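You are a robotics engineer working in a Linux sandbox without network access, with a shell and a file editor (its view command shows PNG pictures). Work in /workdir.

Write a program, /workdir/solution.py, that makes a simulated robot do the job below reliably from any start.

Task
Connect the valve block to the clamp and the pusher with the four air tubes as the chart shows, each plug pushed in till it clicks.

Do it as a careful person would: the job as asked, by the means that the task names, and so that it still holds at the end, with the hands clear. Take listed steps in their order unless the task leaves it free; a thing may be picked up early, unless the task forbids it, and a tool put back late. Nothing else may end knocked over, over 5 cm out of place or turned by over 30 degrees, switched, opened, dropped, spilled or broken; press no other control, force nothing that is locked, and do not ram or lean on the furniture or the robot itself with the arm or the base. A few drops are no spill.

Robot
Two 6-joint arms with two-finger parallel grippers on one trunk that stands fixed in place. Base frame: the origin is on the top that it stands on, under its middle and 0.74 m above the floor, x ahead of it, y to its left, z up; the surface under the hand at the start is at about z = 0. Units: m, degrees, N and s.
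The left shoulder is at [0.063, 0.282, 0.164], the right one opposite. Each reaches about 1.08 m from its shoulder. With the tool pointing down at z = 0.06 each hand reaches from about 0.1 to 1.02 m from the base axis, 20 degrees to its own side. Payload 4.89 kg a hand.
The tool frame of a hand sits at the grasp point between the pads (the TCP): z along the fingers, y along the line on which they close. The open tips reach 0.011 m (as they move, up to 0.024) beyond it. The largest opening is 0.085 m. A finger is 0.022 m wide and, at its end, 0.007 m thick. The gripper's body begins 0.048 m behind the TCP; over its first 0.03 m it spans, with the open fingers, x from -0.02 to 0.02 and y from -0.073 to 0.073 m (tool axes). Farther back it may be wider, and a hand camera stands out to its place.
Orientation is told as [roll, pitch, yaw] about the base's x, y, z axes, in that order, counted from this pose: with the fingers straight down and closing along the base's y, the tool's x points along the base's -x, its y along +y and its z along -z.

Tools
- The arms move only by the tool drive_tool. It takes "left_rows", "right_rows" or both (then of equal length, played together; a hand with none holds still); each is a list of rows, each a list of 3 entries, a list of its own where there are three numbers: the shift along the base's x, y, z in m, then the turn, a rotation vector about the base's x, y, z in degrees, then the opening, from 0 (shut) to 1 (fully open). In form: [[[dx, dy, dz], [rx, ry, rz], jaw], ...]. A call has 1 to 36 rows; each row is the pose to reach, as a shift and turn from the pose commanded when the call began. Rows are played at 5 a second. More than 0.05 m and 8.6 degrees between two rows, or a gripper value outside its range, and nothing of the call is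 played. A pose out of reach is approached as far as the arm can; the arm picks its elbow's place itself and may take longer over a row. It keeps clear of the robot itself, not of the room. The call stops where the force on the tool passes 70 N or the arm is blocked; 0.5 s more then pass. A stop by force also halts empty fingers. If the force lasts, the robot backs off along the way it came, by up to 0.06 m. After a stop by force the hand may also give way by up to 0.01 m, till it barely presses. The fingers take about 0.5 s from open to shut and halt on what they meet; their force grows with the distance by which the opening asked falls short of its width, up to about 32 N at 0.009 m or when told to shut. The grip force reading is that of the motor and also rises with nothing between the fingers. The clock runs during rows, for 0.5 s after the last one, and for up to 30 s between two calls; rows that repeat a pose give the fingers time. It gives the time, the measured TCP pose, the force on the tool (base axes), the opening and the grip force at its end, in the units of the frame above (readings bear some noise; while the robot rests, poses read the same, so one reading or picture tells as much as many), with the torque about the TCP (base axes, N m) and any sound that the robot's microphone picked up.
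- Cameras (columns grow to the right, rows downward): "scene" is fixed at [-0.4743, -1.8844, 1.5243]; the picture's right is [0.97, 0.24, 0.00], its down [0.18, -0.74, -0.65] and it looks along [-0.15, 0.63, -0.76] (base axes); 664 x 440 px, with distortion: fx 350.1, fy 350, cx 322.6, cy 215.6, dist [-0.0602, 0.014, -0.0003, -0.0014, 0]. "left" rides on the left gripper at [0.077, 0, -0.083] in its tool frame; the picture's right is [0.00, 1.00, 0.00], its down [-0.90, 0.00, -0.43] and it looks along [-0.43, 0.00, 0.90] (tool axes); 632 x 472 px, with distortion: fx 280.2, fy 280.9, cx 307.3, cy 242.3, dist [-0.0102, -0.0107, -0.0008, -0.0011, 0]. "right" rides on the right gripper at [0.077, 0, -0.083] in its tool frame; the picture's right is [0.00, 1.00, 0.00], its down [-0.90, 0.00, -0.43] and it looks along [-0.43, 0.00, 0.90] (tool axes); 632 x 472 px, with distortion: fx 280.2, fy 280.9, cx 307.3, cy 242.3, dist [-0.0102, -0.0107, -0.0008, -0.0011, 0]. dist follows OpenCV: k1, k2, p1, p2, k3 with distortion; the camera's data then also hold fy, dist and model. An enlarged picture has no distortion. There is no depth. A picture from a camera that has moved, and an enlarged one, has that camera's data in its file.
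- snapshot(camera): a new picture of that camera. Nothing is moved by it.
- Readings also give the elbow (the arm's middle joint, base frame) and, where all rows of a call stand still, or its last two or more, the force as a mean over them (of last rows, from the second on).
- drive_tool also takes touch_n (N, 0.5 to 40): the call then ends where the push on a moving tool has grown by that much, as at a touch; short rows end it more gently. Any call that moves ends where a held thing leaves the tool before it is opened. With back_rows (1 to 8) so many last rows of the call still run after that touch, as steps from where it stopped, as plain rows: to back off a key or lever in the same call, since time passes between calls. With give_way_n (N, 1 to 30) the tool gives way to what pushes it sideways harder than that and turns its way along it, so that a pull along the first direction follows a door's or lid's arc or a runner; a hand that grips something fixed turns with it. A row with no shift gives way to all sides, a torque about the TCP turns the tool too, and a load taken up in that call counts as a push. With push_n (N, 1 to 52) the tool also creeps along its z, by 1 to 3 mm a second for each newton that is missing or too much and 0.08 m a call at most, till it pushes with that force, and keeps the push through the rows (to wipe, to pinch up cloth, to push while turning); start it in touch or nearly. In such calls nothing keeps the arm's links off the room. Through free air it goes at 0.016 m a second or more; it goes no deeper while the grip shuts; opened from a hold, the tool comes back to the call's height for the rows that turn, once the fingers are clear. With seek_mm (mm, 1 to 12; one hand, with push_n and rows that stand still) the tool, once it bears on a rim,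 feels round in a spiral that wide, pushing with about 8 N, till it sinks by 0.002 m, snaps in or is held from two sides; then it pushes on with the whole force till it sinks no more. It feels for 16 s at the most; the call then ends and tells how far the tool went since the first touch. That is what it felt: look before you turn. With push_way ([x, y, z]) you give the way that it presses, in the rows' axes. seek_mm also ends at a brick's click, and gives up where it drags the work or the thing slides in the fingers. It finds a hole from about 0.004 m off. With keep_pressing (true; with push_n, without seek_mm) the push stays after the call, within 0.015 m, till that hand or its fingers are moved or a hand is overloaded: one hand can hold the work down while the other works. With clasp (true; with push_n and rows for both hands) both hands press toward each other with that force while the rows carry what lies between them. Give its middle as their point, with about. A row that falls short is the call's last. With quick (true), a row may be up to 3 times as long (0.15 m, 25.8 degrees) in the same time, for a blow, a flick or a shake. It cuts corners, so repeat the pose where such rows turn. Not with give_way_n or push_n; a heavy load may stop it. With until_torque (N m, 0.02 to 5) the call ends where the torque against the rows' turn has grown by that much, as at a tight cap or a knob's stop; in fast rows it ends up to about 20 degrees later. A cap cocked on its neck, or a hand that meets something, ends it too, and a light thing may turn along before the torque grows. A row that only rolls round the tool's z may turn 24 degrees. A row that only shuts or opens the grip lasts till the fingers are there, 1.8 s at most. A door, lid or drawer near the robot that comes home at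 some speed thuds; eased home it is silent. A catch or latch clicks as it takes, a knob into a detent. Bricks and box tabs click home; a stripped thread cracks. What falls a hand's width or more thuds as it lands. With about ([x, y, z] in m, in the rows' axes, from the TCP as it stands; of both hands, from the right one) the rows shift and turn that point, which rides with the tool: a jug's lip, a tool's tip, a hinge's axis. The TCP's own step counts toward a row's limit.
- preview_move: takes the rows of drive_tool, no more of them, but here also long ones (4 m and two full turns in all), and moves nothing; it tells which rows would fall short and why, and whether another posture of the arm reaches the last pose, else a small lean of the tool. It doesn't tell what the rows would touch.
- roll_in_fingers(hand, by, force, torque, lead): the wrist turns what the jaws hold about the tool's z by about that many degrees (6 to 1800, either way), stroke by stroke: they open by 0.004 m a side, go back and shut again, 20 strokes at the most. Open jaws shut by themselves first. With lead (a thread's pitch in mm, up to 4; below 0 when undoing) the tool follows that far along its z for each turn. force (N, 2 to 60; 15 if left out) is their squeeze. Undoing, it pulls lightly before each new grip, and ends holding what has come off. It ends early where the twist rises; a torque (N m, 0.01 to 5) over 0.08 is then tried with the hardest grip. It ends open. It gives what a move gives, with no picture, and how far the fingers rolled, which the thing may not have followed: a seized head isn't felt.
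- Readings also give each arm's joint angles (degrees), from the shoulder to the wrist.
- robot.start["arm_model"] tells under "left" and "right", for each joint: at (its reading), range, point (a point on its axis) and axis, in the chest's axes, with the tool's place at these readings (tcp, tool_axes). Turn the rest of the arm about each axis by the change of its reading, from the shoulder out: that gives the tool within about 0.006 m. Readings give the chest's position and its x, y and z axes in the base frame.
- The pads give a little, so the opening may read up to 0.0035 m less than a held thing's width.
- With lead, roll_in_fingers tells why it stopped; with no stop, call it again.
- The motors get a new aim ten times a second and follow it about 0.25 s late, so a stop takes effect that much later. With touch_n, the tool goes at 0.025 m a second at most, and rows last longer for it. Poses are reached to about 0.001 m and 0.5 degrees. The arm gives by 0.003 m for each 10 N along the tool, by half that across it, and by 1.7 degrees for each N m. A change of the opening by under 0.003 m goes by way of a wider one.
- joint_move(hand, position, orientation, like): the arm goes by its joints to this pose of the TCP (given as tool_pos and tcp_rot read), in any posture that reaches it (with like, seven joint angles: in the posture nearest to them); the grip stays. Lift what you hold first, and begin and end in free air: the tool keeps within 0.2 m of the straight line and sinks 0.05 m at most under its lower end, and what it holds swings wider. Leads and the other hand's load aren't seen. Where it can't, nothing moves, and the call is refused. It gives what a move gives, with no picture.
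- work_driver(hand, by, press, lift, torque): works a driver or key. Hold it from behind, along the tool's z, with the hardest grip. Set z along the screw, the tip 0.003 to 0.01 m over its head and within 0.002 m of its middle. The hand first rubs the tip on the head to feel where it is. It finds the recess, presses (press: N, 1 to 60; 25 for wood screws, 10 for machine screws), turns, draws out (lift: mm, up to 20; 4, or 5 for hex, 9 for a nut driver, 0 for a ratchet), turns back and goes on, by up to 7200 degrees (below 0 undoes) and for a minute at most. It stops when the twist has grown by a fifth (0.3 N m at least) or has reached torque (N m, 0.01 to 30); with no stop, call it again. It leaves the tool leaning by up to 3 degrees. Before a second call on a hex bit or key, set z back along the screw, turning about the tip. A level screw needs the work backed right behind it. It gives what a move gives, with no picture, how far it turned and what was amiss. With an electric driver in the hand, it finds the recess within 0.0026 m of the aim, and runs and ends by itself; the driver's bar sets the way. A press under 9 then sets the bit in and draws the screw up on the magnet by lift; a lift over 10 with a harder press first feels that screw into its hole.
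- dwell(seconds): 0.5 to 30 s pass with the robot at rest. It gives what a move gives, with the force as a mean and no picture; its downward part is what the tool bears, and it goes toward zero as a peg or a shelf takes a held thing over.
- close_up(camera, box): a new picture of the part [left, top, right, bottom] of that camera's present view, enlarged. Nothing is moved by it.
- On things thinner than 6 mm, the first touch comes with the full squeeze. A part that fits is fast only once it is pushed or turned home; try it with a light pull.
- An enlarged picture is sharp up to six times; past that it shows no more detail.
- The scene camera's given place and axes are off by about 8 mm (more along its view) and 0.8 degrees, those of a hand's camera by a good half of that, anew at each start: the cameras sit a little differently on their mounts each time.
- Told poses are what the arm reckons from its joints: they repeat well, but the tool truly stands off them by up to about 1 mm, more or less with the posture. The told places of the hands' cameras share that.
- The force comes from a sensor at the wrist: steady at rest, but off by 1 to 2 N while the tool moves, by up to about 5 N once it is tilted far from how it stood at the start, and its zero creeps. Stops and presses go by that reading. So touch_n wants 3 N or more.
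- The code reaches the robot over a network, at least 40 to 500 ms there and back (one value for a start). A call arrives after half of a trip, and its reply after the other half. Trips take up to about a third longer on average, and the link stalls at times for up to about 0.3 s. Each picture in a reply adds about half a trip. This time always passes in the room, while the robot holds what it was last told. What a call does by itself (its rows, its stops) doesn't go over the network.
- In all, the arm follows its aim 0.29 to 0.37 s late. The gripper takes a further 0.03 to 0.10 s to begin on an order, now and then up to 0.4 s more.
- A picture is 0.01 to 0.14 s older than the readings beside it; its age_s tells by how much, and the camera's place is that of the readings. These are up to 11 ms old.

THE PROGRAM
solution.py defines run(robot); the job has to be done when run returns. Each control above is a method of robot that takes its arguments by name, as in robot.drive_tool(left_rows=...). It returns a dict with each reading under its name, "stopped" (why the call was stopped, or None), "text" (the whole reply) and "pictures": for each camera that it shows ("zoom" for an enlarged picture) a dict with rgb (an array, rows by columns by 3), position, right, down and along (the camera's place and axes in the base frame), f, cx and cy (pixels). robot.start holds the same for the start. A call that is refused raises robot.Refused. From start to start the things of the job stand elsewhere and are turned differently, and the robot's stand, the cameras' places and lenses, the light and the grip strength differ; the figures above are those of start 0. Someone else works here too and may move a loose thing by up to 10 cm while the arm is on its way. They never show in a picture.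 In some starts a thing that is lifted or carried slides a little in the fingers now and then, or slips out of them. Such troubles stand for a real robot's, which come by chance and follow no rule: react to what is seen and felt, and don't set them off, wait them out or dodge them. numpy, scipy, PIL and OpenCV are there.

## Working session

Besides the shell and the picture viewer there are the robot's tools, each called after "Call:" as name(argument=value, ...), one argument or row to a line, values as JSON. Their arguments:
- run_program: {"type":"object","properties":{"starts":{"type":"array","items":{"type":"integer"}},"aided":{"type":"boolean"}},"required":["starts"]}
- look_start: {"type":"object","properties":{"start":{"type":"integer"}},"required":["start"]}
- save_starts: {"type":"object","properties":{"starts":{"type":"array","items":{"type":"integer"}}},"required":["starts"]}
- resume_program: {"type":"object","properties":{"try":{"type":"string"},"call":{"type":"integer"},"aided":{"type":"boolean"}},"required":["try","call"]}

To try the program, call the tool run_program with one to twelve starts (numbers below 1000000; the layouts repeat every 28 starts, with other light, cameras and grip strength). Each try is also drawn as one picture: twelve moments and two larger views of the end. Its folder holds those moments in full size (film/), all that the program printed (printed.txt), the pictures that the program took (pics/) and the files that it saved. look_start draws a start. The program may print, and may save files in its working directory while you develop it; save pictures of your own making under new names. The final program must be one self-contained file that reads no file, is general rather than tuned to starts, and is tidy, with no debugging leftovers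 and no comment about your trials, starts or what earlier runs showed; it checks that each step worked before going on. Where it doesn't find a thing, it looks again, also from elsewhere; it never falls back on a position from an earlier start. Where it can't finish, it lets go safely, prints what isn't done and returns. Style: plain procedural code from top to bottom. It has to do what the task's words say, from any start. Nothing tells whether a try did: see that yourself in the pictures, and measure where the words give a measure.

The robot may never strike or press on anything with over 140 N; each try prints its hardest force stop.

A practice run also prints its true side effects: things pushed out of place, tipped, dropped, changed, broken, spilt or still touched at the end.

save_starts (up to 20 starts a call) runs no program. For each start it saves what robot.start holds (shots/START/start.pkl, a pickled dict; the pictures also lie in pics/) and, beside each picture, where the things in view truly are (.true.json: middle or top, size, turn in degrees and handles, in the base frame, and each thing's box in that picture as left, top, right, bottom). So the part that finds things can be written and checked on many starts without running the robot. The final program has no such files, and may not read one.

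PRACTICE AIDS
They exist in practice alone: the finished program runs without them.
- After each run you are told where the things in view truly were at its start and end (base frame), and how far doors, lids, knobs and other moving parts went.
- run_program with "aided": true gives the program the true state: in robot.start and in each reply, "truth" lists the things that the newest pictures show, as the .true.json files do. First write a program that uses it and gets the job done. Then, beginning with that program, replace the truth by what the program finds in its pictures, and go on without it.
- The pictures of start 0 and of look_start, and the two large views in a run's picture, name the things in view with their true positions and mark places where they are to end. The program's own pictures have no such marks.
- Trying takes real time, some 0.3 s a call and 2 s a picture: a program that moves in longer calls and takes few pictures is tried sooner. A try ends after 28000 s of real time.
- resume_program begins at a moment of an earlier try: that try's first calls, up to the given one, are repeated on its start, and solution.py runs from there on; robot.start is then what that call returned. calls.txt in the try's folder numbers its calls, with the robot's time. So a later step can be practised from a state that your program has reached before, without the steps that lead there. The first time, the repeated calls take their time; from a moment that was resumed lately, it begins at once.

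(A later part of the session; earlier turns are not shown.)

View /workdir/tmp/a.png

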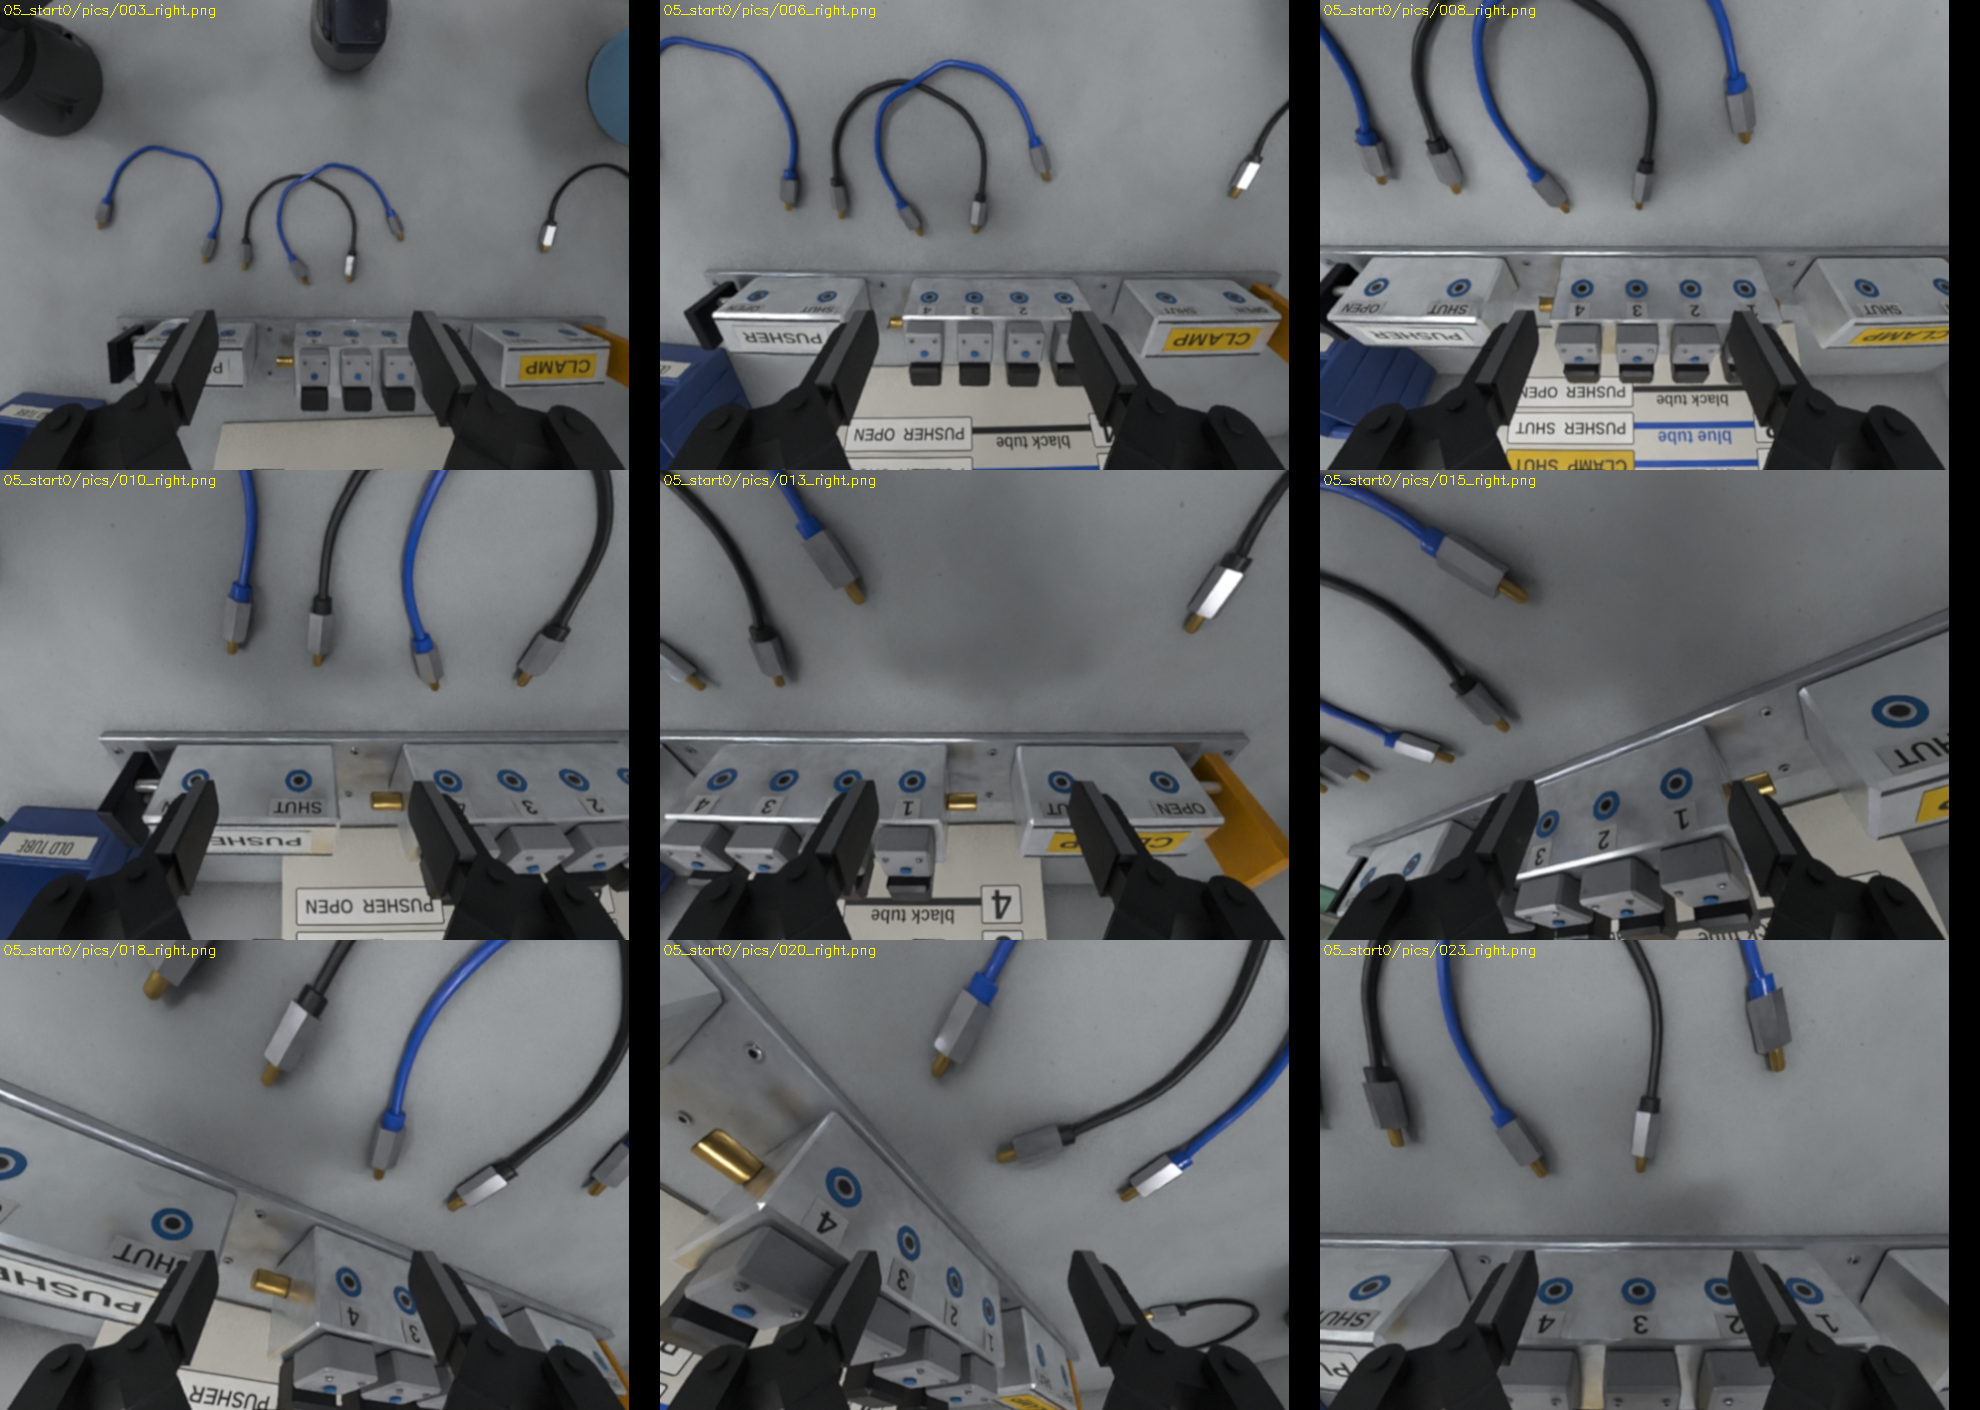

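View /workdir/tmp/b.png

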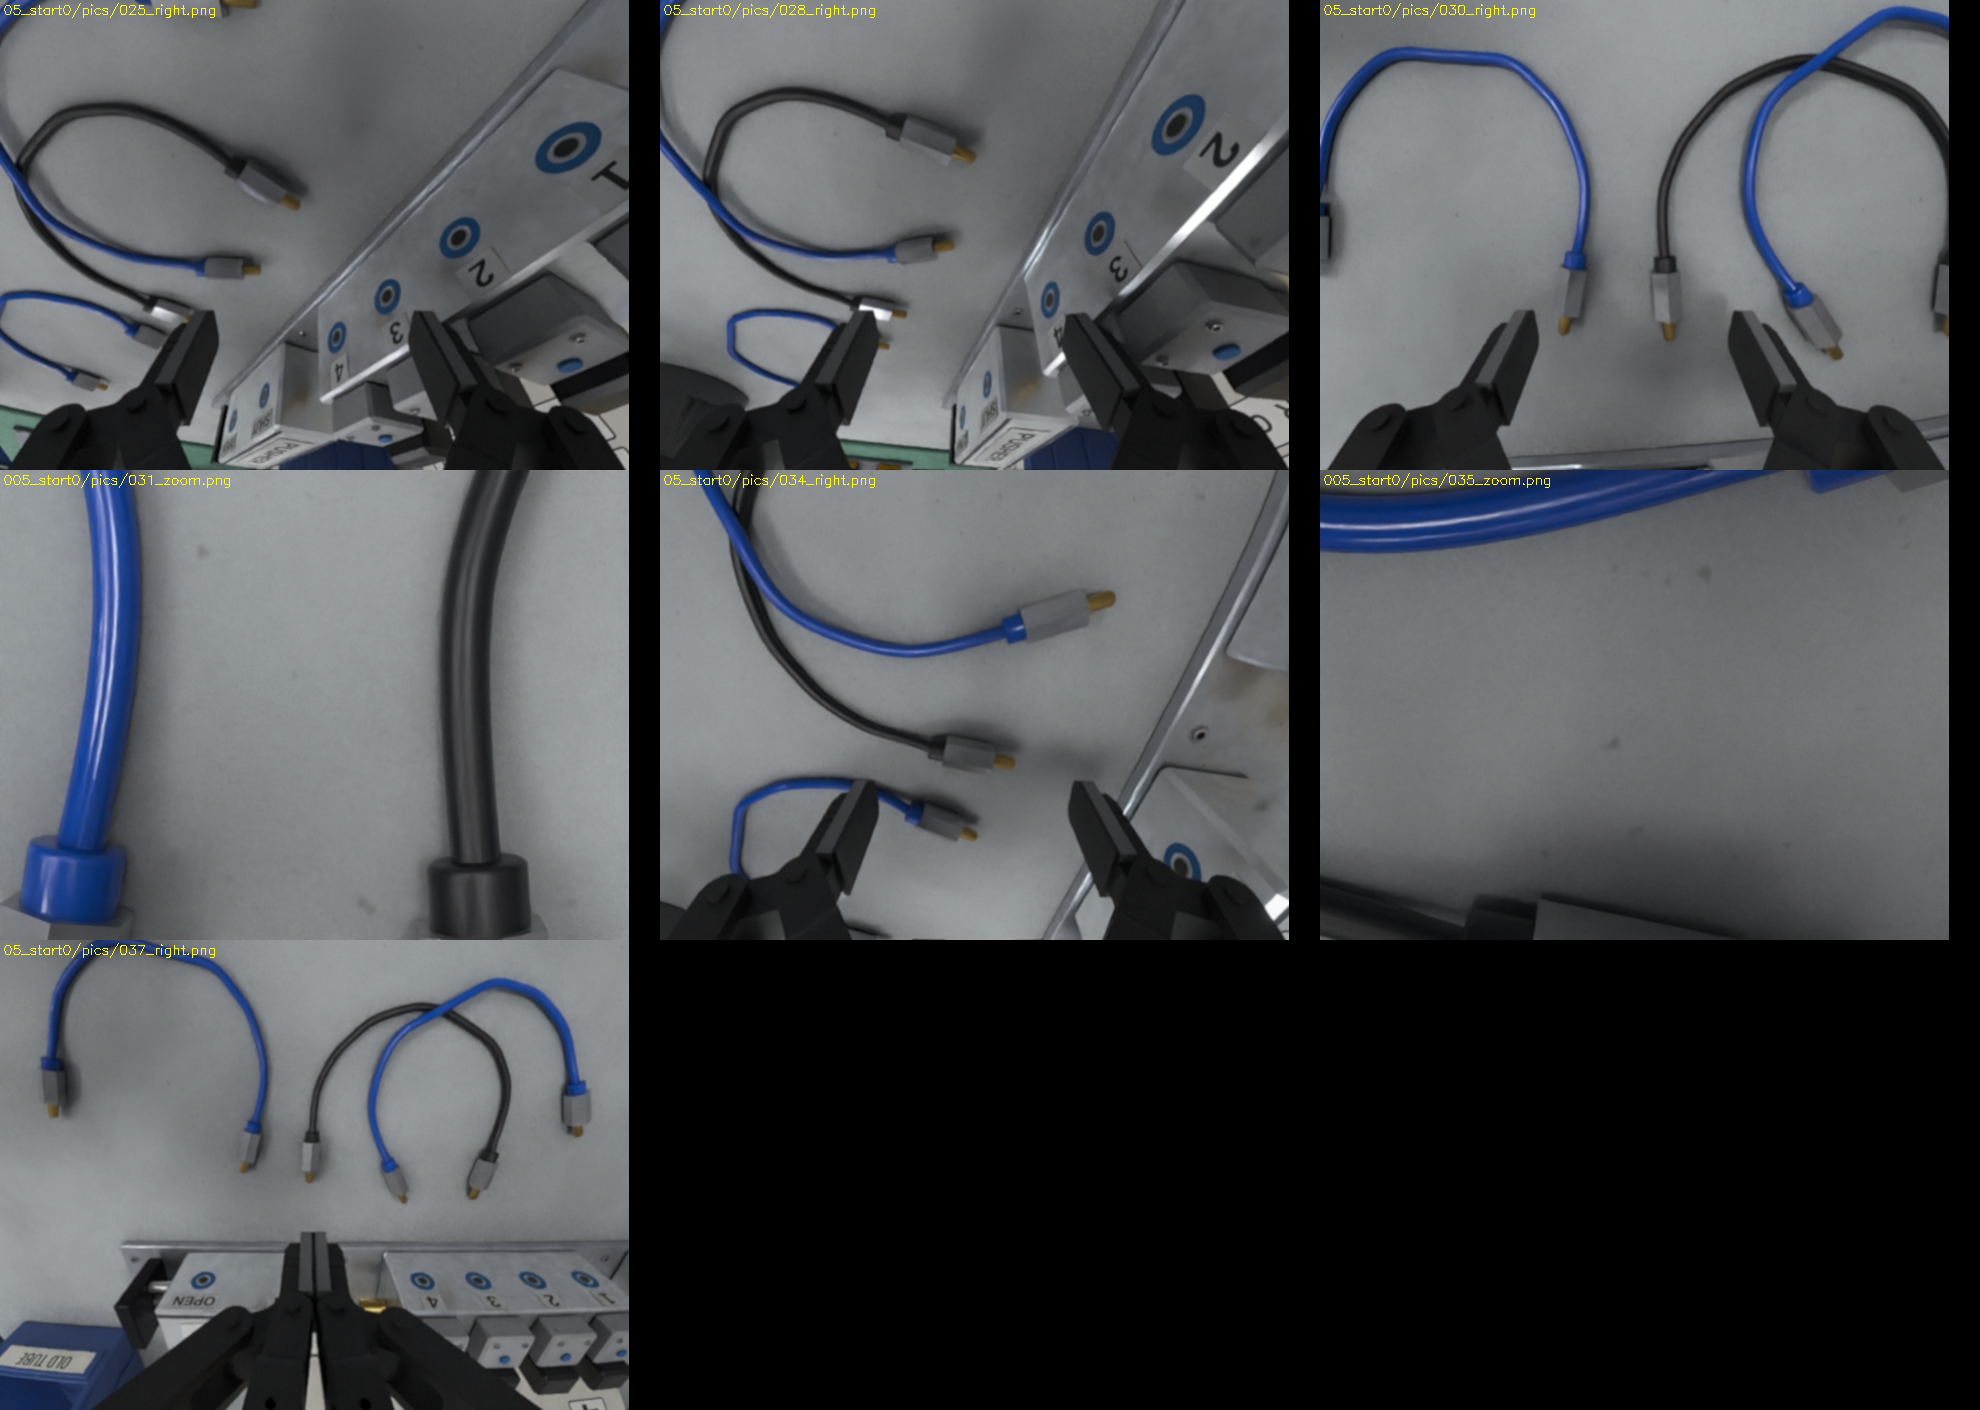

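```bash
cd /workdir; cat > cam.py <<'E'
import numpy as np, cv2
def K_of(p):
    return np.array([[p['f'],0,p['cx']],[0,p.get('fy',p['f']),p['cy']],[0,0,1.]]), np.array(p.get('dist',np.zeros(5)),float)
def Rc_of(p):
    M=np.column_stack([p['right'],p['down'],p['along']]); u,s,vt=np.linalg.svd(M); return u@vt
def norm_pts(p,uv):
    K,d=K_of(p); return cv2.undistortPoints(np.array(uv,float).reshape(-1,1,2),K,d).reshape(-1,2)
def rays(p,uv):
    n=norm_pts(p,uv); v=np.c_[n,np.ones(len(n))]@Rc_of(p).T; return v/np.linalg.norm(v,axis=1)[:,None]
def proj(p,X):
    K,d=K_of(p); Y=(np.array(X,float).reshape(-1,3)-p['position'])@Rc_of(p)
    return cv2.projectPoints(Y,np.zeros(3),np.zeros(3),K,d)[0].reshape(-1,2)
def on_z(p,uv,z):
    v=rays(p,uv); return p['position']+v*((z-p['position'][2])/v[:,2])[:,None]
def tri(obs):
    A=np.zeros((3,3));b=np.zeros(3)
    for p,uv in obs:
        v=rays(p,[uv])[0];M=np.eye(3)-np.outer(v,v);A+=M;b+=M@p['position']
    return np.linalg.solve(A,b)
E
python3 - <<'E'
import pickle,numpy as np,cv2
from cam import *
from scipy.optimize import least_squares
from scipy.spatial.transform import Rotation as Rot
np.set_printoptions(precision=4,suppress=True,linewidth=150)
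out=pickle.load(open('runs/005_start0/out.pkl','rb'))
P=[list(z['pictures'].values())[0] for h,r,z in out]
def rings(p):
    im=p['rgb'].astype(float); b=(im[...,2]-im[...,0])/(im.sum(2)+30)
    m=(b>0.12).astype(np.uint8)
    cs,h=cv2.findContours(m,cv2.RETR_CCOMP,cv2.CHAIN_APPROX_NONE)
    res=[]
    for c,hh in zip(cs,h[0] if h is not None else []):
        if hh[3]<0 and hh[2]>=0 and len(c)>15:
            e=cv2.fitEllipse(c); a=np.pi*e[1][0]*e[1][1]/4
            if abs(cv2.contourArea(c)/a-1)<0.04: res.append(e)
    return res
R=[rings(p) for p in P]
for i,r in enumerate(R): print(i,[np.round(np.r_[e[0],e[1]],1).tolist() for e in sorted(r)])
X0=tri([(P[2],(316,289)),(P[8],(319,352))]);print(X0)
# assign using plane z
obs=[]
for i,r in enumerate(R):
    for e in r:
        X=on_z(P[i],[e[0]],X0[2])[0]; print(i,X); obs.append((i,e,X))
pickle.dump((P,obs),open('tmp/obs.pkl','wb'))
E
```

```text
0 []
1 [[270.0, 298.3, 9.2, 16.8], [315.2, 298.3, 10.0, 17.1], [360.3, 298.7, 9.5, 17.3], [405.1, 298.6, 8.9, 17.7]]
2 [[56.0, 287.9, 12.2, 25.3], [139.0, 288.9, 14.4, 24.0], [262.9, 289.5, 16.9, 21.3], [317.3, 289.6, 17.4, 21.5], [371.7, 289.6, 16.6, 21.5], [425.8, 289.5, 15.7, 22.4], [548.5, 289.1, 13.2, 25.1]]
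3 [[299.4, 311.8, 21.5, 25.5], [449.4, 312.0, 19.0, 29.6], [513.9, 311.5, 16.9, 31.5], [576.5, 310.8, 15.1, 32.5]]
4 [[61.8, 310.5, 15.3, 32.3], [123.9, 311.4, 17.6, 30.7], [252.9, 312.5, 20.7, 26.6], [402.7, 313.1, 19.6, 26.4], [506.2, 313.1, 16.7, 30.6]]
5 [[228.0, 355.2, 17.7, 30.0], [287.0, 336.7, 21.9, 31.9], [357.6, 314.7, 27.3, 33.1], [582.4, 242.3, 31.8, 56.7]]
6 [[172.3, 285.0, 30.9, 41.4], [349.8, 343.3, 20.1, 31.6], [406.5, 361.5, 15.9, 30.6]]
7 [[184.1, 248.0, 29.7, 43.3], [249.4, 304.1, 19.6, 34.8], [295.4, 343.4, 13.2, 30.3]]
8 [[49.6, 349.0, 17.0, 43.1], [235.7, 352.1, 24.6, 35.4], [319.5, 352.5, 25.7, 33.5], [485.6, 352.2, 20.5, 40.1]]
9 [[338.0, 338.5, 15.3, 30.9], [388.7, 297.6, 22.6, 35.6], [461.3, 238.5, 32.9, 46.3], [570.3, 148.1, 40.6, 72.0]]
10 [[391.2, 301.1, 16.3, 35.9], [440.9, 233.9, 26.3, 44.1], [520.4, 125.0, 38.0, 70.6]]
11 []
12 []
13 []
14 []
15 [[203.5, 341.6, 14.5, 24.0], [423.9, 342.3, 14.4, 24.0], [479.9, 342.0, 13.3, 26.3], [534.4, 341.2, 12.1, 27.5]]
[0.4054 0.0081 0.0574]
1 [0.4076 0.1068 0.0574]
1 [0.4077 0.0585 0.0574]
1 [ 0.4072 -0.0386  0.0574]
1 [0.4071 0.01   0.0574]
2 [0.4075 0.2192 0.0574]
2 [0.4066 0.1062 0.0574]
2 [0.4066 0.0577 0.0574]
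2 [0.4064 0.0094 0.0574]
2 [ 0.4061 -0.0388  0.0574]
2 [ 0.4053 -0.1488  0.0574]
2 [ 0.4045 -0.2242  0.0574]
3 [0.4069 0.0038 0.0574]
3 [ 0.4067 -0.0447  0.0574]
3 [ 0.4057 -0.1553  0.0574]
3 [0.4072 0.0528 0.0574]
4 [0.4067 0.2986 0.0574]
4 [0.4061 0.2211 0.0574]
4 [0.4054 0.1115 0.0574]
4 [0.4048 0.0171 0.0574]
4 [ 0.4046 -0.0296  0.0574]
5 [0.4063 0.0131 0.0574]
5 [0.4065 0.0599 0.0574]
5 [0.407  0.1067 0.0574]
5 [0.4082 0.216  0.0574]
6 [0.403  0.0036 0.0574]
6 [ 0.403  -0.0437  0.0574]
6 [ 0.4029 -0.1519  0.0574]
7 [0.4011 0.056  0.0574]
7 [0.4013 0.0089 0.0574]
7 [ 0.4015 -0.0382  0.0574]
8 [0.4058 0.0083 0.0574]
8 [0.4065 0.1025 0.0574]
8 [ 0.4054 -0.0384  0.0574]
8 [ 0.4045 -0.1439  0.0574]
9 [ 0.4071 -0.0428  0.0574]
9 [0.4074 0.0043 0.0574]
9 [0.4077 0.0517 0.0574]
9 [0.408  0.0995 0.0574]
10 [ 0.4066 -0.0462  0.0574]
10 [0.4068 0.0013 0.0574]
10 [0.407  0.0489 0.0574]
15 [0.4064 0.0037 0.0574]
15 [ 0.4061 -0.0447  0.0574]
15 [ 0.4049 -0.2313  0.0574]
15 [0.4065 0.052  0.0574]
```

```bash
cd /workdir; python3 - <<'E'
import pickle,numpy as np,cv2
from cam import *
from scipy.optimize import least_squares
from scipy.spatial.transform import Rotation as Rot
np.set_printoptions(precision=4,suppress=True,linewidth=150)
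P,obs=pickle.load(open('tmp/obs.pkl','rb'))
ys=np.array([.298,.219,.106,.057,.008,-.04,-.15,-.226])
O=[(i,e,int(np.argmin(abs(ys-X[1])))) for i,e,X in obs if i!=10]
def cor(p,c):
    Rc=Rc_of(p); q=dict(p); q['position']=p['position']+Rc@c[:3]; R2=Rc@Rot.from_rotvec(c[3:6]).as_matrix()
    q['right'],q['down'],q['along']=R2.T; return q
def res(x,cal=True):
    X=x[:24].reshape(8,3); c=x[24:]*cal
    return np.concatenate([proj(cor(P[i],c),X[k])[0]-e[0] for i,e,k in O]+[x[24:]*1e-3])
x0=np.r_[np.c_[np.full(8,.405),ys,np.full(8,.057)].ravel(),np.zeros(6)]
for cal in (False,True):
    s=least_squares(res,x0,args=(cal,)); X=s.x[:24].reshape(8,3); print(X,s.x[24:27],np.degrees(s.x[27:]),np.std(s.fun)); print(np.linalg.norm(np.diff(X,axis=0),axis=1))
c=s.x[24:]
print(np.round(s.fun[:-6].reshape(-1,2),2).T)
Q=[cor(p,c) for p in P]
pickle.dump((Q,X),open('tmp/Q.pkl','wb'))
# ring size
n=np.array([1,0,0.])
for i,e,k in O[::4]:
    pts=cv2.ellipse2Poly((int(e[0][0]*100),int(e[0][1]*100)),(int(e[1][0]*50),int(e[1][1]*50)),int(e[2]),0,360,20)/100
    v=rays(Q[i],pts); W=Q[i]['position']+v*((X[k]-Q[i]['position'])@n/(v@n))[:,None]; r=np.linalg.norm(W-X[k],axis=1); print(i,k,r.mean(),r.std())
E
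python3 - <<'E'
import cv2
a=cv2.imread('/workdir/runs/005_start0/pics/034_right.png')[80:400,230:480]
b=cv2.imread('/workdir/runs/005_start0/pics/030_right.png')[230:380,220:540]
cv2.imwrite('/workdir/tmp/a.png',cv2.resize(a,None,fx=4,fy=4,interpolation=cv2.INTER_CUBIC))
E
```

```text
[[ 1.6583  1.3726 -0.8343]
 [ 0.4074  0.2172  0.0575]
 [ 0.4112  0.1031  0.0536]
 [ 0.4065  0.0548  0.057 ]
 [ 0.4079  0.0087  0.0551]
 [ 0.408  -0.0391  0.0542]
 [ 0.4125 -0.1533  0.0508]
 [ 0.4133 -0.2348  0.0501]] [0. 0. 0.] [0. 0. 0.] 3.3852655613604945
[1.9223 0.1142 0.0487 0.0462 0.0478 0.1144 0.0815]
[[ 0.0073 -0.0346  0.3322]
 [ 0.4058  0.2203  0.0502]
 [ 0.4059  0.1055  0.0501]
 [ 0.4056  0.0554  0.0503]
 [ 0.4055  0.0053  0.0504]
 [ 0.4055 -0.0447  0.0504]
 [ 0.4056 -0.1596  0.0502]
 [ 0.4059 -0.2401  0.05  ]] [-0.0021 -0.0084 -0.0041] [-0.3314 -0.5282 -0.0968] 0.14674917820154218
[0.5508 0.1148 0.0501 0.0501 0.05   0.1149 0.0805]
[[ 0.16 -0.04  0.12 -0.09  0.    0.26  0.18  0.   -0.03  0.26  0.02 -0.06 -0.12 -0.09 -0.23  0.    0.01  0.04 -0.26 -0.42  0.23  0.1   0.32 -0.02
  -0.05 -0.08 -0.03 -0.01  0.03 -0.09 -0.03  0.12  0.06 -0.14  0.29 -0.02 -0.11 -0.31  0.06  0.11 -0.01  0.33]
 [ 0.21 -0.12 -0.14  0.07 -0.1  -0.04 -0.14 -0.21 -0.19 -0.23  0.05 -0.08 -0.23 -0.18 -0.11 -0.    0.15  0.05 -0.01 -0.1  -0.12  0.1  -0.07 -0.04
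   0.35  0.29  0.18 -0.08  0.01  0.08 -0.05  0.03 -0.04  0.04 -0.19 -0.1   0.05  0.18  0.08  0.04 -0.05  0.3 ]]
1 2 0.008875009750731406 0.0005208207960968219
2 1 0.00943079135708514 0.00014761643798343946
2 5 0.009534139551319445 9.454278780082694e-05
3 5 0.009899551252119514 0.0001177123696932988
4 1 0.009516561636562223 0.0003355988351640433
5 4 0.009961393420636584 0.00041824024039523465
6 4 0.009730892166955283 0.0005224756906019247
7 4 0.009696210502902577 0.0004048354364774275
8 5 0.009961359076794999 0.0003635848600691784
9 3 0.010126607590971476 0.000493371094156452
15 7 0.009517395569510386 0.0002525334397633446
```

View /workdir/tmp/a.png

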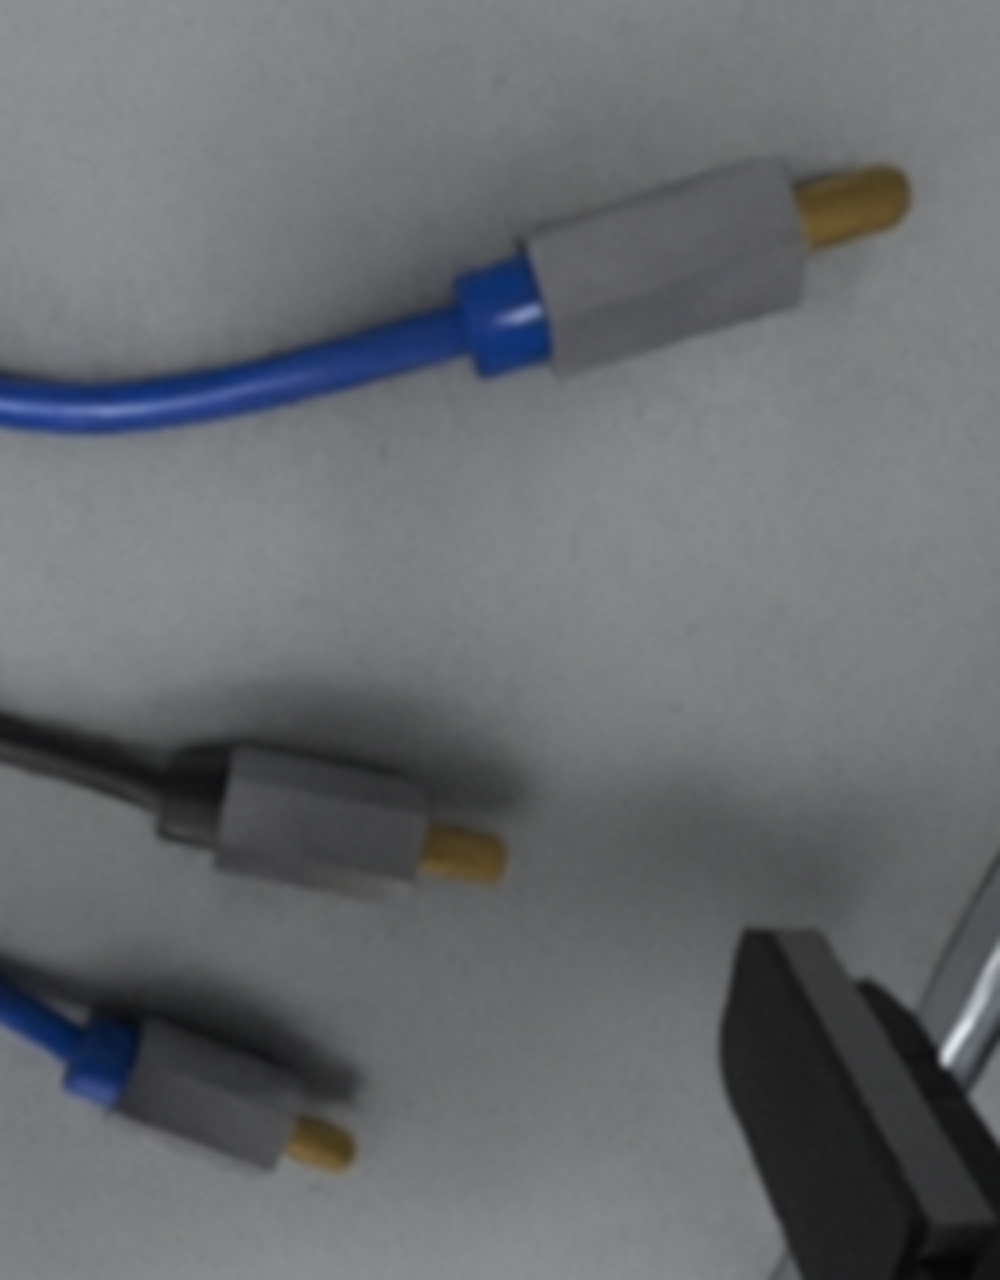

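```bash
cd /workdir; python3 - <<'E'
import pickle,numpy as np,cv2
from cam import *
np.set_printoptions(precision=4,suppress=True,linewidth=150)
Q,X=pickle.load(open('tmp/Q.pkl','rb'))
q=Q[13]
def px(u,v): return (230+(u+.5)/4-.5,80+(v+.5)/4-.5)
pts=[px(468,328),px(540,310),px(800,220),px(908,195),px(455,280),px(482,377),px(525,238),px(560,378),px(840,178),px(856,238),px(400,318),px(410,368)]
W=on_z(q,pts,0.0075);print(W)
print([np.linalg.norm(W[i]-W[j]) for i,j in[(0,1),(1,2),(2,3),(0,3),(4,5),(6,7),(8,9),(10,11)]],(W[0]+W[3])/2)
# block: use side views
def show(i,name):
    im=Q[i]['rgb'][...,::-1].copy(); im=cv2.resize(im,None,fx=2.5,fy=2.5,interpolation=cv2.INTER_CUBIC)
    cv2.imwrite(name,im)
show(7,'tmp/a.png'); show(2,'tmp/b.png')
E
```

```text
[[ 0.3082 -0.0776  0.0075]
 [ 0.3154 -0.0744  0.0075]
 [ 0.34   -0.0608  0.0075]
 [ 0.3502 -0.0565  0.0075]
 [ 0.3057 -0.073   0.0075]
 [ 0.3109 -0.0825  0.0075]
 [ 0.312  -0.0676  0.0075]
 [ 0.3195 -0.0811  0.0075]
 [ 0.3426 -0.0562  0.0075]
 [ 0.3464 -0.0615  0.0075]
 [ 0.3007 -0.0779  0.0075]
 [ 0.3029 -0.0829  0.0075]]
[np.float64(0.007911386663040459), np.float64(0.02806057252697347), np.float64(0.01113793600109318), np.float64(0.04705206077053659), np.float64(0.010876984179033475), np.float64(0.015472861795128457), np.float64(0.006497183464702904), np.float64(0.005509139182512647)] [ 0.3292 -0.0671  0.0075]
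```

View /workdir/tmp/b.png

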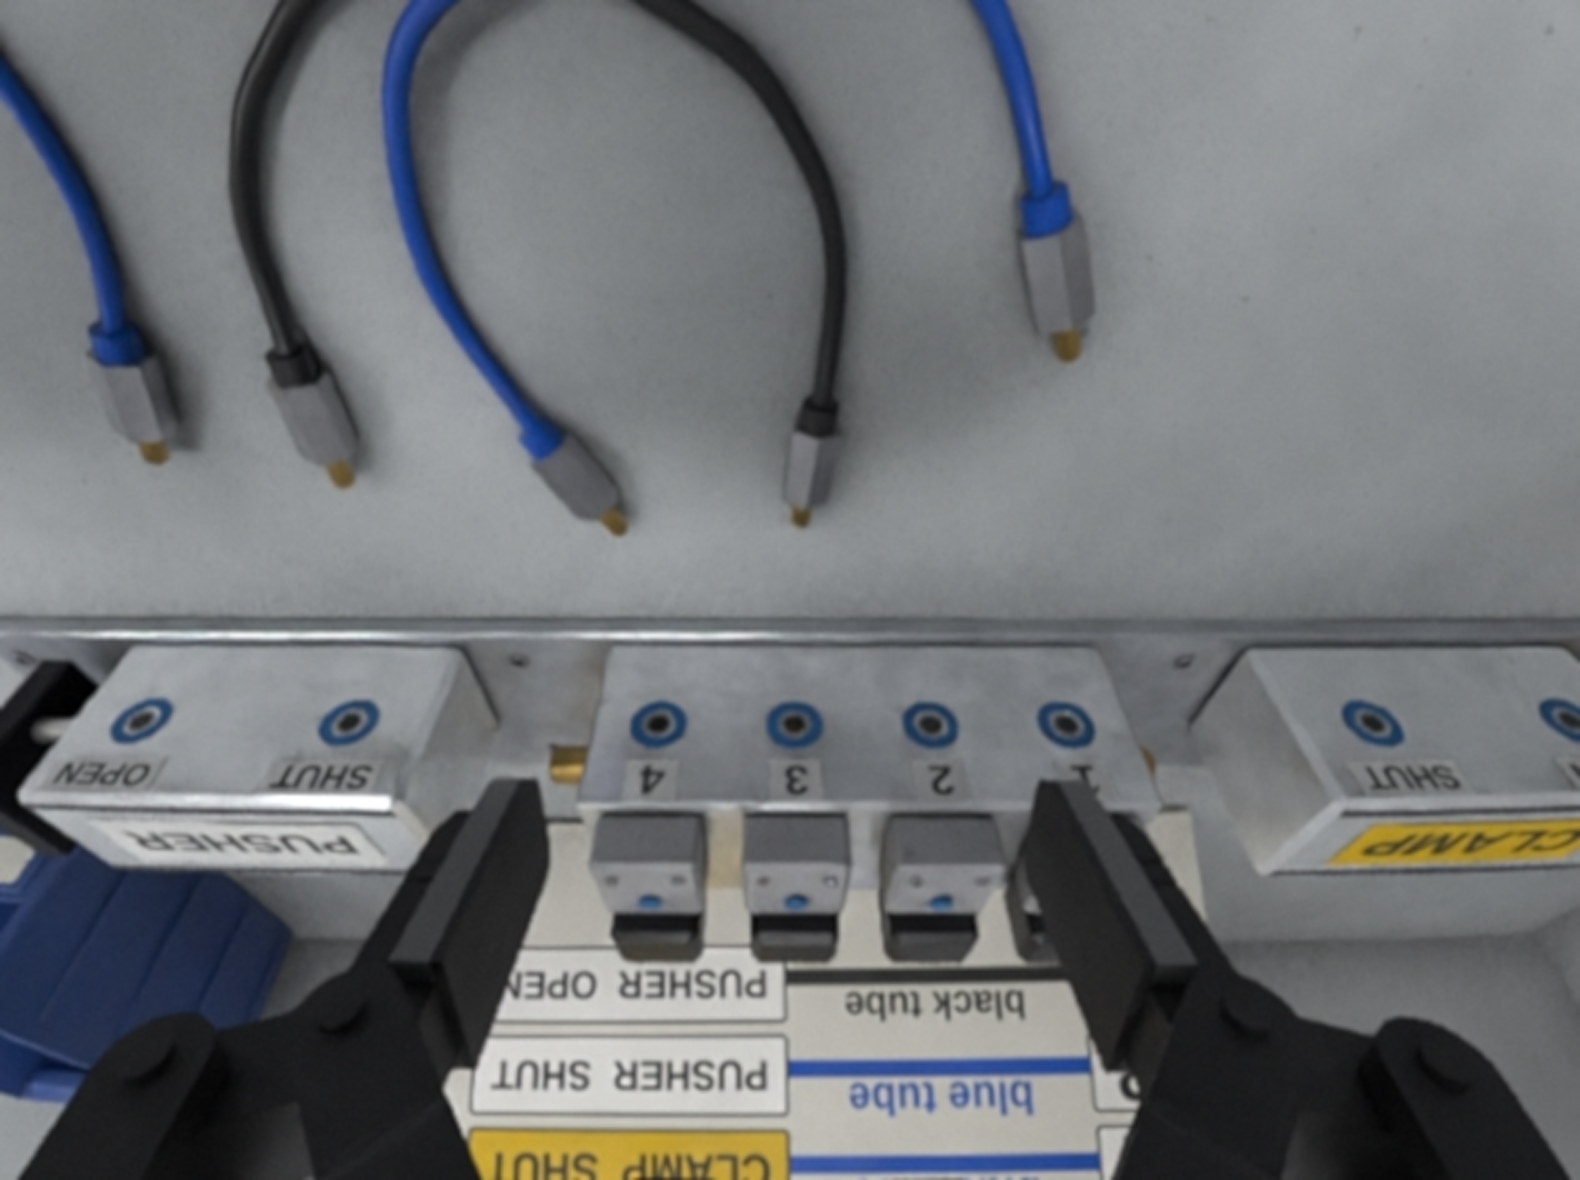

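```bash
cd /workdir; python3 - <<'E'
import pickle,numpy as np,cv2
from cam import *
np.set_printoptions(precision=4,suppress=True,linewidth=150)
Q,X=pickle.load(open('tmp/Q.pkl','rb'))
q=Q[2]
def px(u,v): return ((u+.5)/2.5-.5,(v+.5)/2.5-.5)
v=rays(q,[px(794,648),px(794,803),px(582,803),px(392,800),px(22,795),px(1340,803)]); print(q['position']+v*((0.4056-q['position'][0])/v[:,0])[:,None])
print(on_z(q,[px(794,617)],0),on_z(q,[px(794,635)],0.01),on_z(q,[px(794,815)],0.09))
# blue override button on valve 3: views 1,2
print(tri([(Q[2],px(796,902)),(Q[1],(316,354))]))
print(tri([(Q[2],px(796,960)),(Q[1],(316,386))]))
E
cat > lib1.py <<'E'
import numpy as np, cv2, pickle, time
from scipy.spatial.transform import Rotation as Rot
np.set_printoptions(precision=4,suppress=True,linewidth=170)
def rpy(r,p,y): return Rot.from_euler('xyz',[r,p,y],degrees=True).as_matrix()
CMD={}; LAST={}; OUT=[]
def pose(h): return np.array(LAST[h+'_tool_pos']), rpy(*LAST[h+'_tcp_rot'])
def init(robot):
    LAST.update(robot.start)
    for h in('left','right'): CMD[h]=pose(h)
def go(robot,h,p,R,jaw,step=0.045,hold=0,verbose=False,**k):
    p0,Rr=CMD[h]
    d=np.array(p)-p0; w=Rot.from_matrix(R@Rr.T).as_rotvec(degrees=True)
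    n=int(min(36-hold,max(1,np.ceil(np.linalg.norm(d)/step),np.ceil(np.linalg.norm(w)/8))))
    rows=[[list(d*(i/n)),list(w*(i/n)),jaw] for i in range(1,n+1)]
    rows+=[rows[-1]]*hold
    r=robot.drive_tool(**{h+'_rows':rows},**k); LAST.update(r)
    CMD[h]=(np.array(p,float),R)
    if r['stopped'] or k: CMD[h]=pose(h)
    extra={a:b for a,b in r.items() if not a.startswith(('left','right','chest','head')) and a not in('text','truth','pictures','time_s')}
    print(h[0],np.round(p,4),'->',r[h+'_tool_pos'],r[h+'_tcp_rot'],'F',r[h+'_contact_force'],'T',r[h+'_torque'],r[h+'_finger_gap'],r[h+'_finger_force'],r['time_s'],extra)
    if verbose: print(r['text'])
    return r
def snap(robot,h,box=None,tr=True):
    z=robot.snapshot(camera=h) if box is None else robot.close_up(camera=h,box=box)
    OUT.append((h,dict(LAST),z))
    if tr and 'truth' in z:
        for t in z['truth']:
            if 'plug' in t['name']: print('    ',t['name'],t['centre'],t['yaw'],t['tilt'])
    return z
def save(): pickle.dump(OUT,open('out.pkl','wb'))
E
cat lib1.py > solution.py; cat >> solution.py <<'E'
def run(robot):
    init(robot)
    go(robot,'left',[0.36,0.12,0.22],rpy(0,0,60),1)
    h='right'
    c=np.array([0.296,-0.198,0.0075]); yaw=-18; pit=-15
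    d=rpy(0,0,yaw)@[1,0,0]
    g=c-d*0.003+[0,0,0.012]
    R=rpy(0,pit,yaw)
    go(robot,h,g+[0,0,0.08],R,0.45)
    go(robot,h,g+[0,0,0.008],R,0.45,hold=1); snap(robot,h)
    go(robot,h,g+[0,0,-0.015],R,0.45,step=0.002,touch_n=3,verbose=True)
    p,_=pose(h)
    go(robot,h,p+[0,0,0.02],R,0.,hold=4)
    go(robot,h,p+[0,0,0.02],R,0.45,hold=4)
    go(robot,h,p+[0,0,0.008],R,0.45,hold=1)
    go(robot,h,p+[0,0,0.008],R,0.,hold=4); snap(robot,h)
    go(robot,h,p+[0,0,0.05],R,0.,step=0.01,hold=1); snap(robot,h);snap(robot,'left')
    go(robot,h,[0.35,-0.1596,0.06],rpy(0,pit,0),0.,step=0.02,hold=1); snap(robot,h);snap(robot,h,[227,250,387,370]);snap(robot,'left')
    save()
E
```

```text
[[ 0.4056  0.006   0.0134]
 [ 0.4056  0.0048  0.082 ]
 [ 0.4056 -0.0666  0.0822]
 [ 0.4056 -0.1315  0.0816]
 [ 0.4056 -0.2639  0.0821]
 [ 0.4056  0.1898  0.0826]]
[[0.4016 0.0062 0.    ]] [[0.4015 0.006  0.01  ]] [[0.3986 0.0045 0.09  ]]
[0.4305 0.0056 0.1052]
[0.4678 0.0062 0.1121]
```

Call:
run_program(
  starts=[0],
  aided=true,
)

```text
start 0: the program ran to its end; ended at 22 s after 17 calls; force stops 0; side effects: none; picture: runs/006_start0/film.png
truly, at the start (base frame, m): blue air tube middle [0.222, -0.033, 0.006]; blue tube plug middle [0.328, -0.067, 0.007], turned -62.0 degrees; blue tube plug middle [0.263, 0.073, 0.007], turned -66.0 degrees; blue air tube middle [0.194, -0.249, 0.003]; blue tube plug middle [0.247, -0.35, 0.007], turned -108.0 degrees; blue tube plug middle [0.296, -0.198, 0.007], turned -108.0 degrees; black air tube middle [0.214, 0.389, 0.003]; black tube plug middle [0.279, 0.296, 0.007], turned -101.0 degrees; black air tube middle [0.233, -0.06, 0.003]; black tube plug middle [0.305, -0.145, 0.007], turned -93.0 degrees; black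 tube plug middle [0.322, 0.009, 0.007], turned -97.0 degrees; tubing chart middle [0.66, 0.028, 0.133], turned -87.0 degrees
truly, at the end (base frame, m): blue air tube middle [0.222, -0.033, 0.006]; blue tube plug middle [0.328, -0.067, 0.007], turned -62.0 degrees; blue tube plug middle [0.263, 0.073, 0.007], turned -66.0 degrees; blue air tube middle [0.195, -0.248, 0.003]; blue tube plug middle [0.298, -0.194, 0.007], turned -105.0 degrees; black air tube middle [0.214, 0.389, 0.003]; black tube plug middle [0.279, 0.296, 0.007], turned -101.0 degrees; black air tube middle [0.233, -0.06, 0.003]; black tube plug middle [0.305, -0.145, 0.007], turned -93.0 degrees; black tube plug middle [0.322, 0.009, 0.007], turned -97.0 degrees; tubing chart middle [0.66, 0.028, 0.133], turned -87.0 degrees; parts bin middle [0.65, -0.45, 0.063], turned -93.0 degrees
': None}
r [ 0.2929 -0.1966  0.0328] -> [0.2932, -0.1964, 0.0362] [0.1, -15.1, -18.3] F [-1.4, -0.8, 9.8] T [-0.08, 0.11, 0.01] 0.0115 31.9 16.0 {'stopped': None}
     blue tube plug [0.328, -0.067, 0.007] -62.0 90
     blue tube plug [0.247, -0.35, 0.007] -108.0 90
     blue tube plug [0.297, -0.198, 0.007] -109.0 90
     black tube plug [0.305, -0.145, 0.007] -93.0 90
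     black tube plug [0.322, 0.009, 0.007] -97.0 90
r [ 0.2929 -0.1966  0.0748] -> [0.2924, -0.1971, 0.0456] [0.0, -15.0, -18.3] F [0.1, 0.4, 0.7] T [-0.05, 0.04, 0.03] 0.0 26.1 17.8 {'stopped': 'stopped in row 4 (right hand): the held thing left the tool; the commanded pose is now the measured one', 'stopped in row 4 (right hand)': 'the held thing left the tool; the commanded pose is now the measured one'}
     blue tube plug [0.328, -0.067, 0.007] -62.0 90
     blue tube plug [0.247, -0.35, 0.007] -108.0 90
     blue tube plug [0.298, -0.194, 0.007] -105.0 90
     black tube plug [0.305, -0.145, 0.007] -93.0 90
     black tube plug [0.322, 0.009, 0.007] -97.0 90
     blue tube plug [0.328, -0.067, 0.007] -62.0 90
     blue tube plug [0.263, 0.073, 0.007] -66.0 90
     blue tube plug [0.247, -0.35, 0.007] -108.0 90
     blue tube plug [0.298, -0.194, 0.007] -105.0 90
     black tube plug [0.279, 0.296, 0.007] -101.0 90
     black tube plug [0.305, -0.145, 0.007] -93.0 90
     black tube plug [0.322, 0.009, 0.007] -97.0 90
r [ 0.35   -0.1596  0.06  ] -> [0.35, -0.1601, 0.0599] [0.2, -14.8, -0.1] F [0.2, 0.1, 0.3] T [-0.03, 0.04, 0.02] 0.0 25.9 20.3 {'stopped': None}
     blue tube plug [0.328, -0.067, 0.007] -62.0 90
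     blue tube plug [0.263, 0.073, 0.007] -66.0 90
     blue tube plug [0.298, -0.194, 0.007] -105.0 90
     black tube plug [0.279, 0.296, 0.007] -101.0 90
     black tube plug [0.305, -0.145, 0.007] -93.0 90
     black tube plug [0.322, 0.009, 0.007] -97.0 90
     blue tube plug [0.328, -0.067, 0.007] -62.0 90
     blue tube plug [0.263, 0.073, 0.007] -66.0 90
     blue tube plug [0.298, -0.194, 0.007] -105.0 90
     black tube plug [0.279, 0.296, 0.007] -101.0 90
     black tube plug [0.305, -0.145, 0.007] -93.0 90
     black tube plug [0.322, 0.009, 0.007] -97.0 90
     blue tube plug [0.328, -0.067, 0.007] -62.0 90
     blue tube plug [0.263, 0.073, 0.007] -66.0 90
     blue tube plug [0.298, -0.194, 0.007] -105.0 90
     black tube plug [0.279, 0.296, 0.007] -101.0 90
     black tube plug [0.305, -0.145, 0.007] -93.0 90
     black tube plug [0.322, 0.009, 0.007] -97.0 90
```

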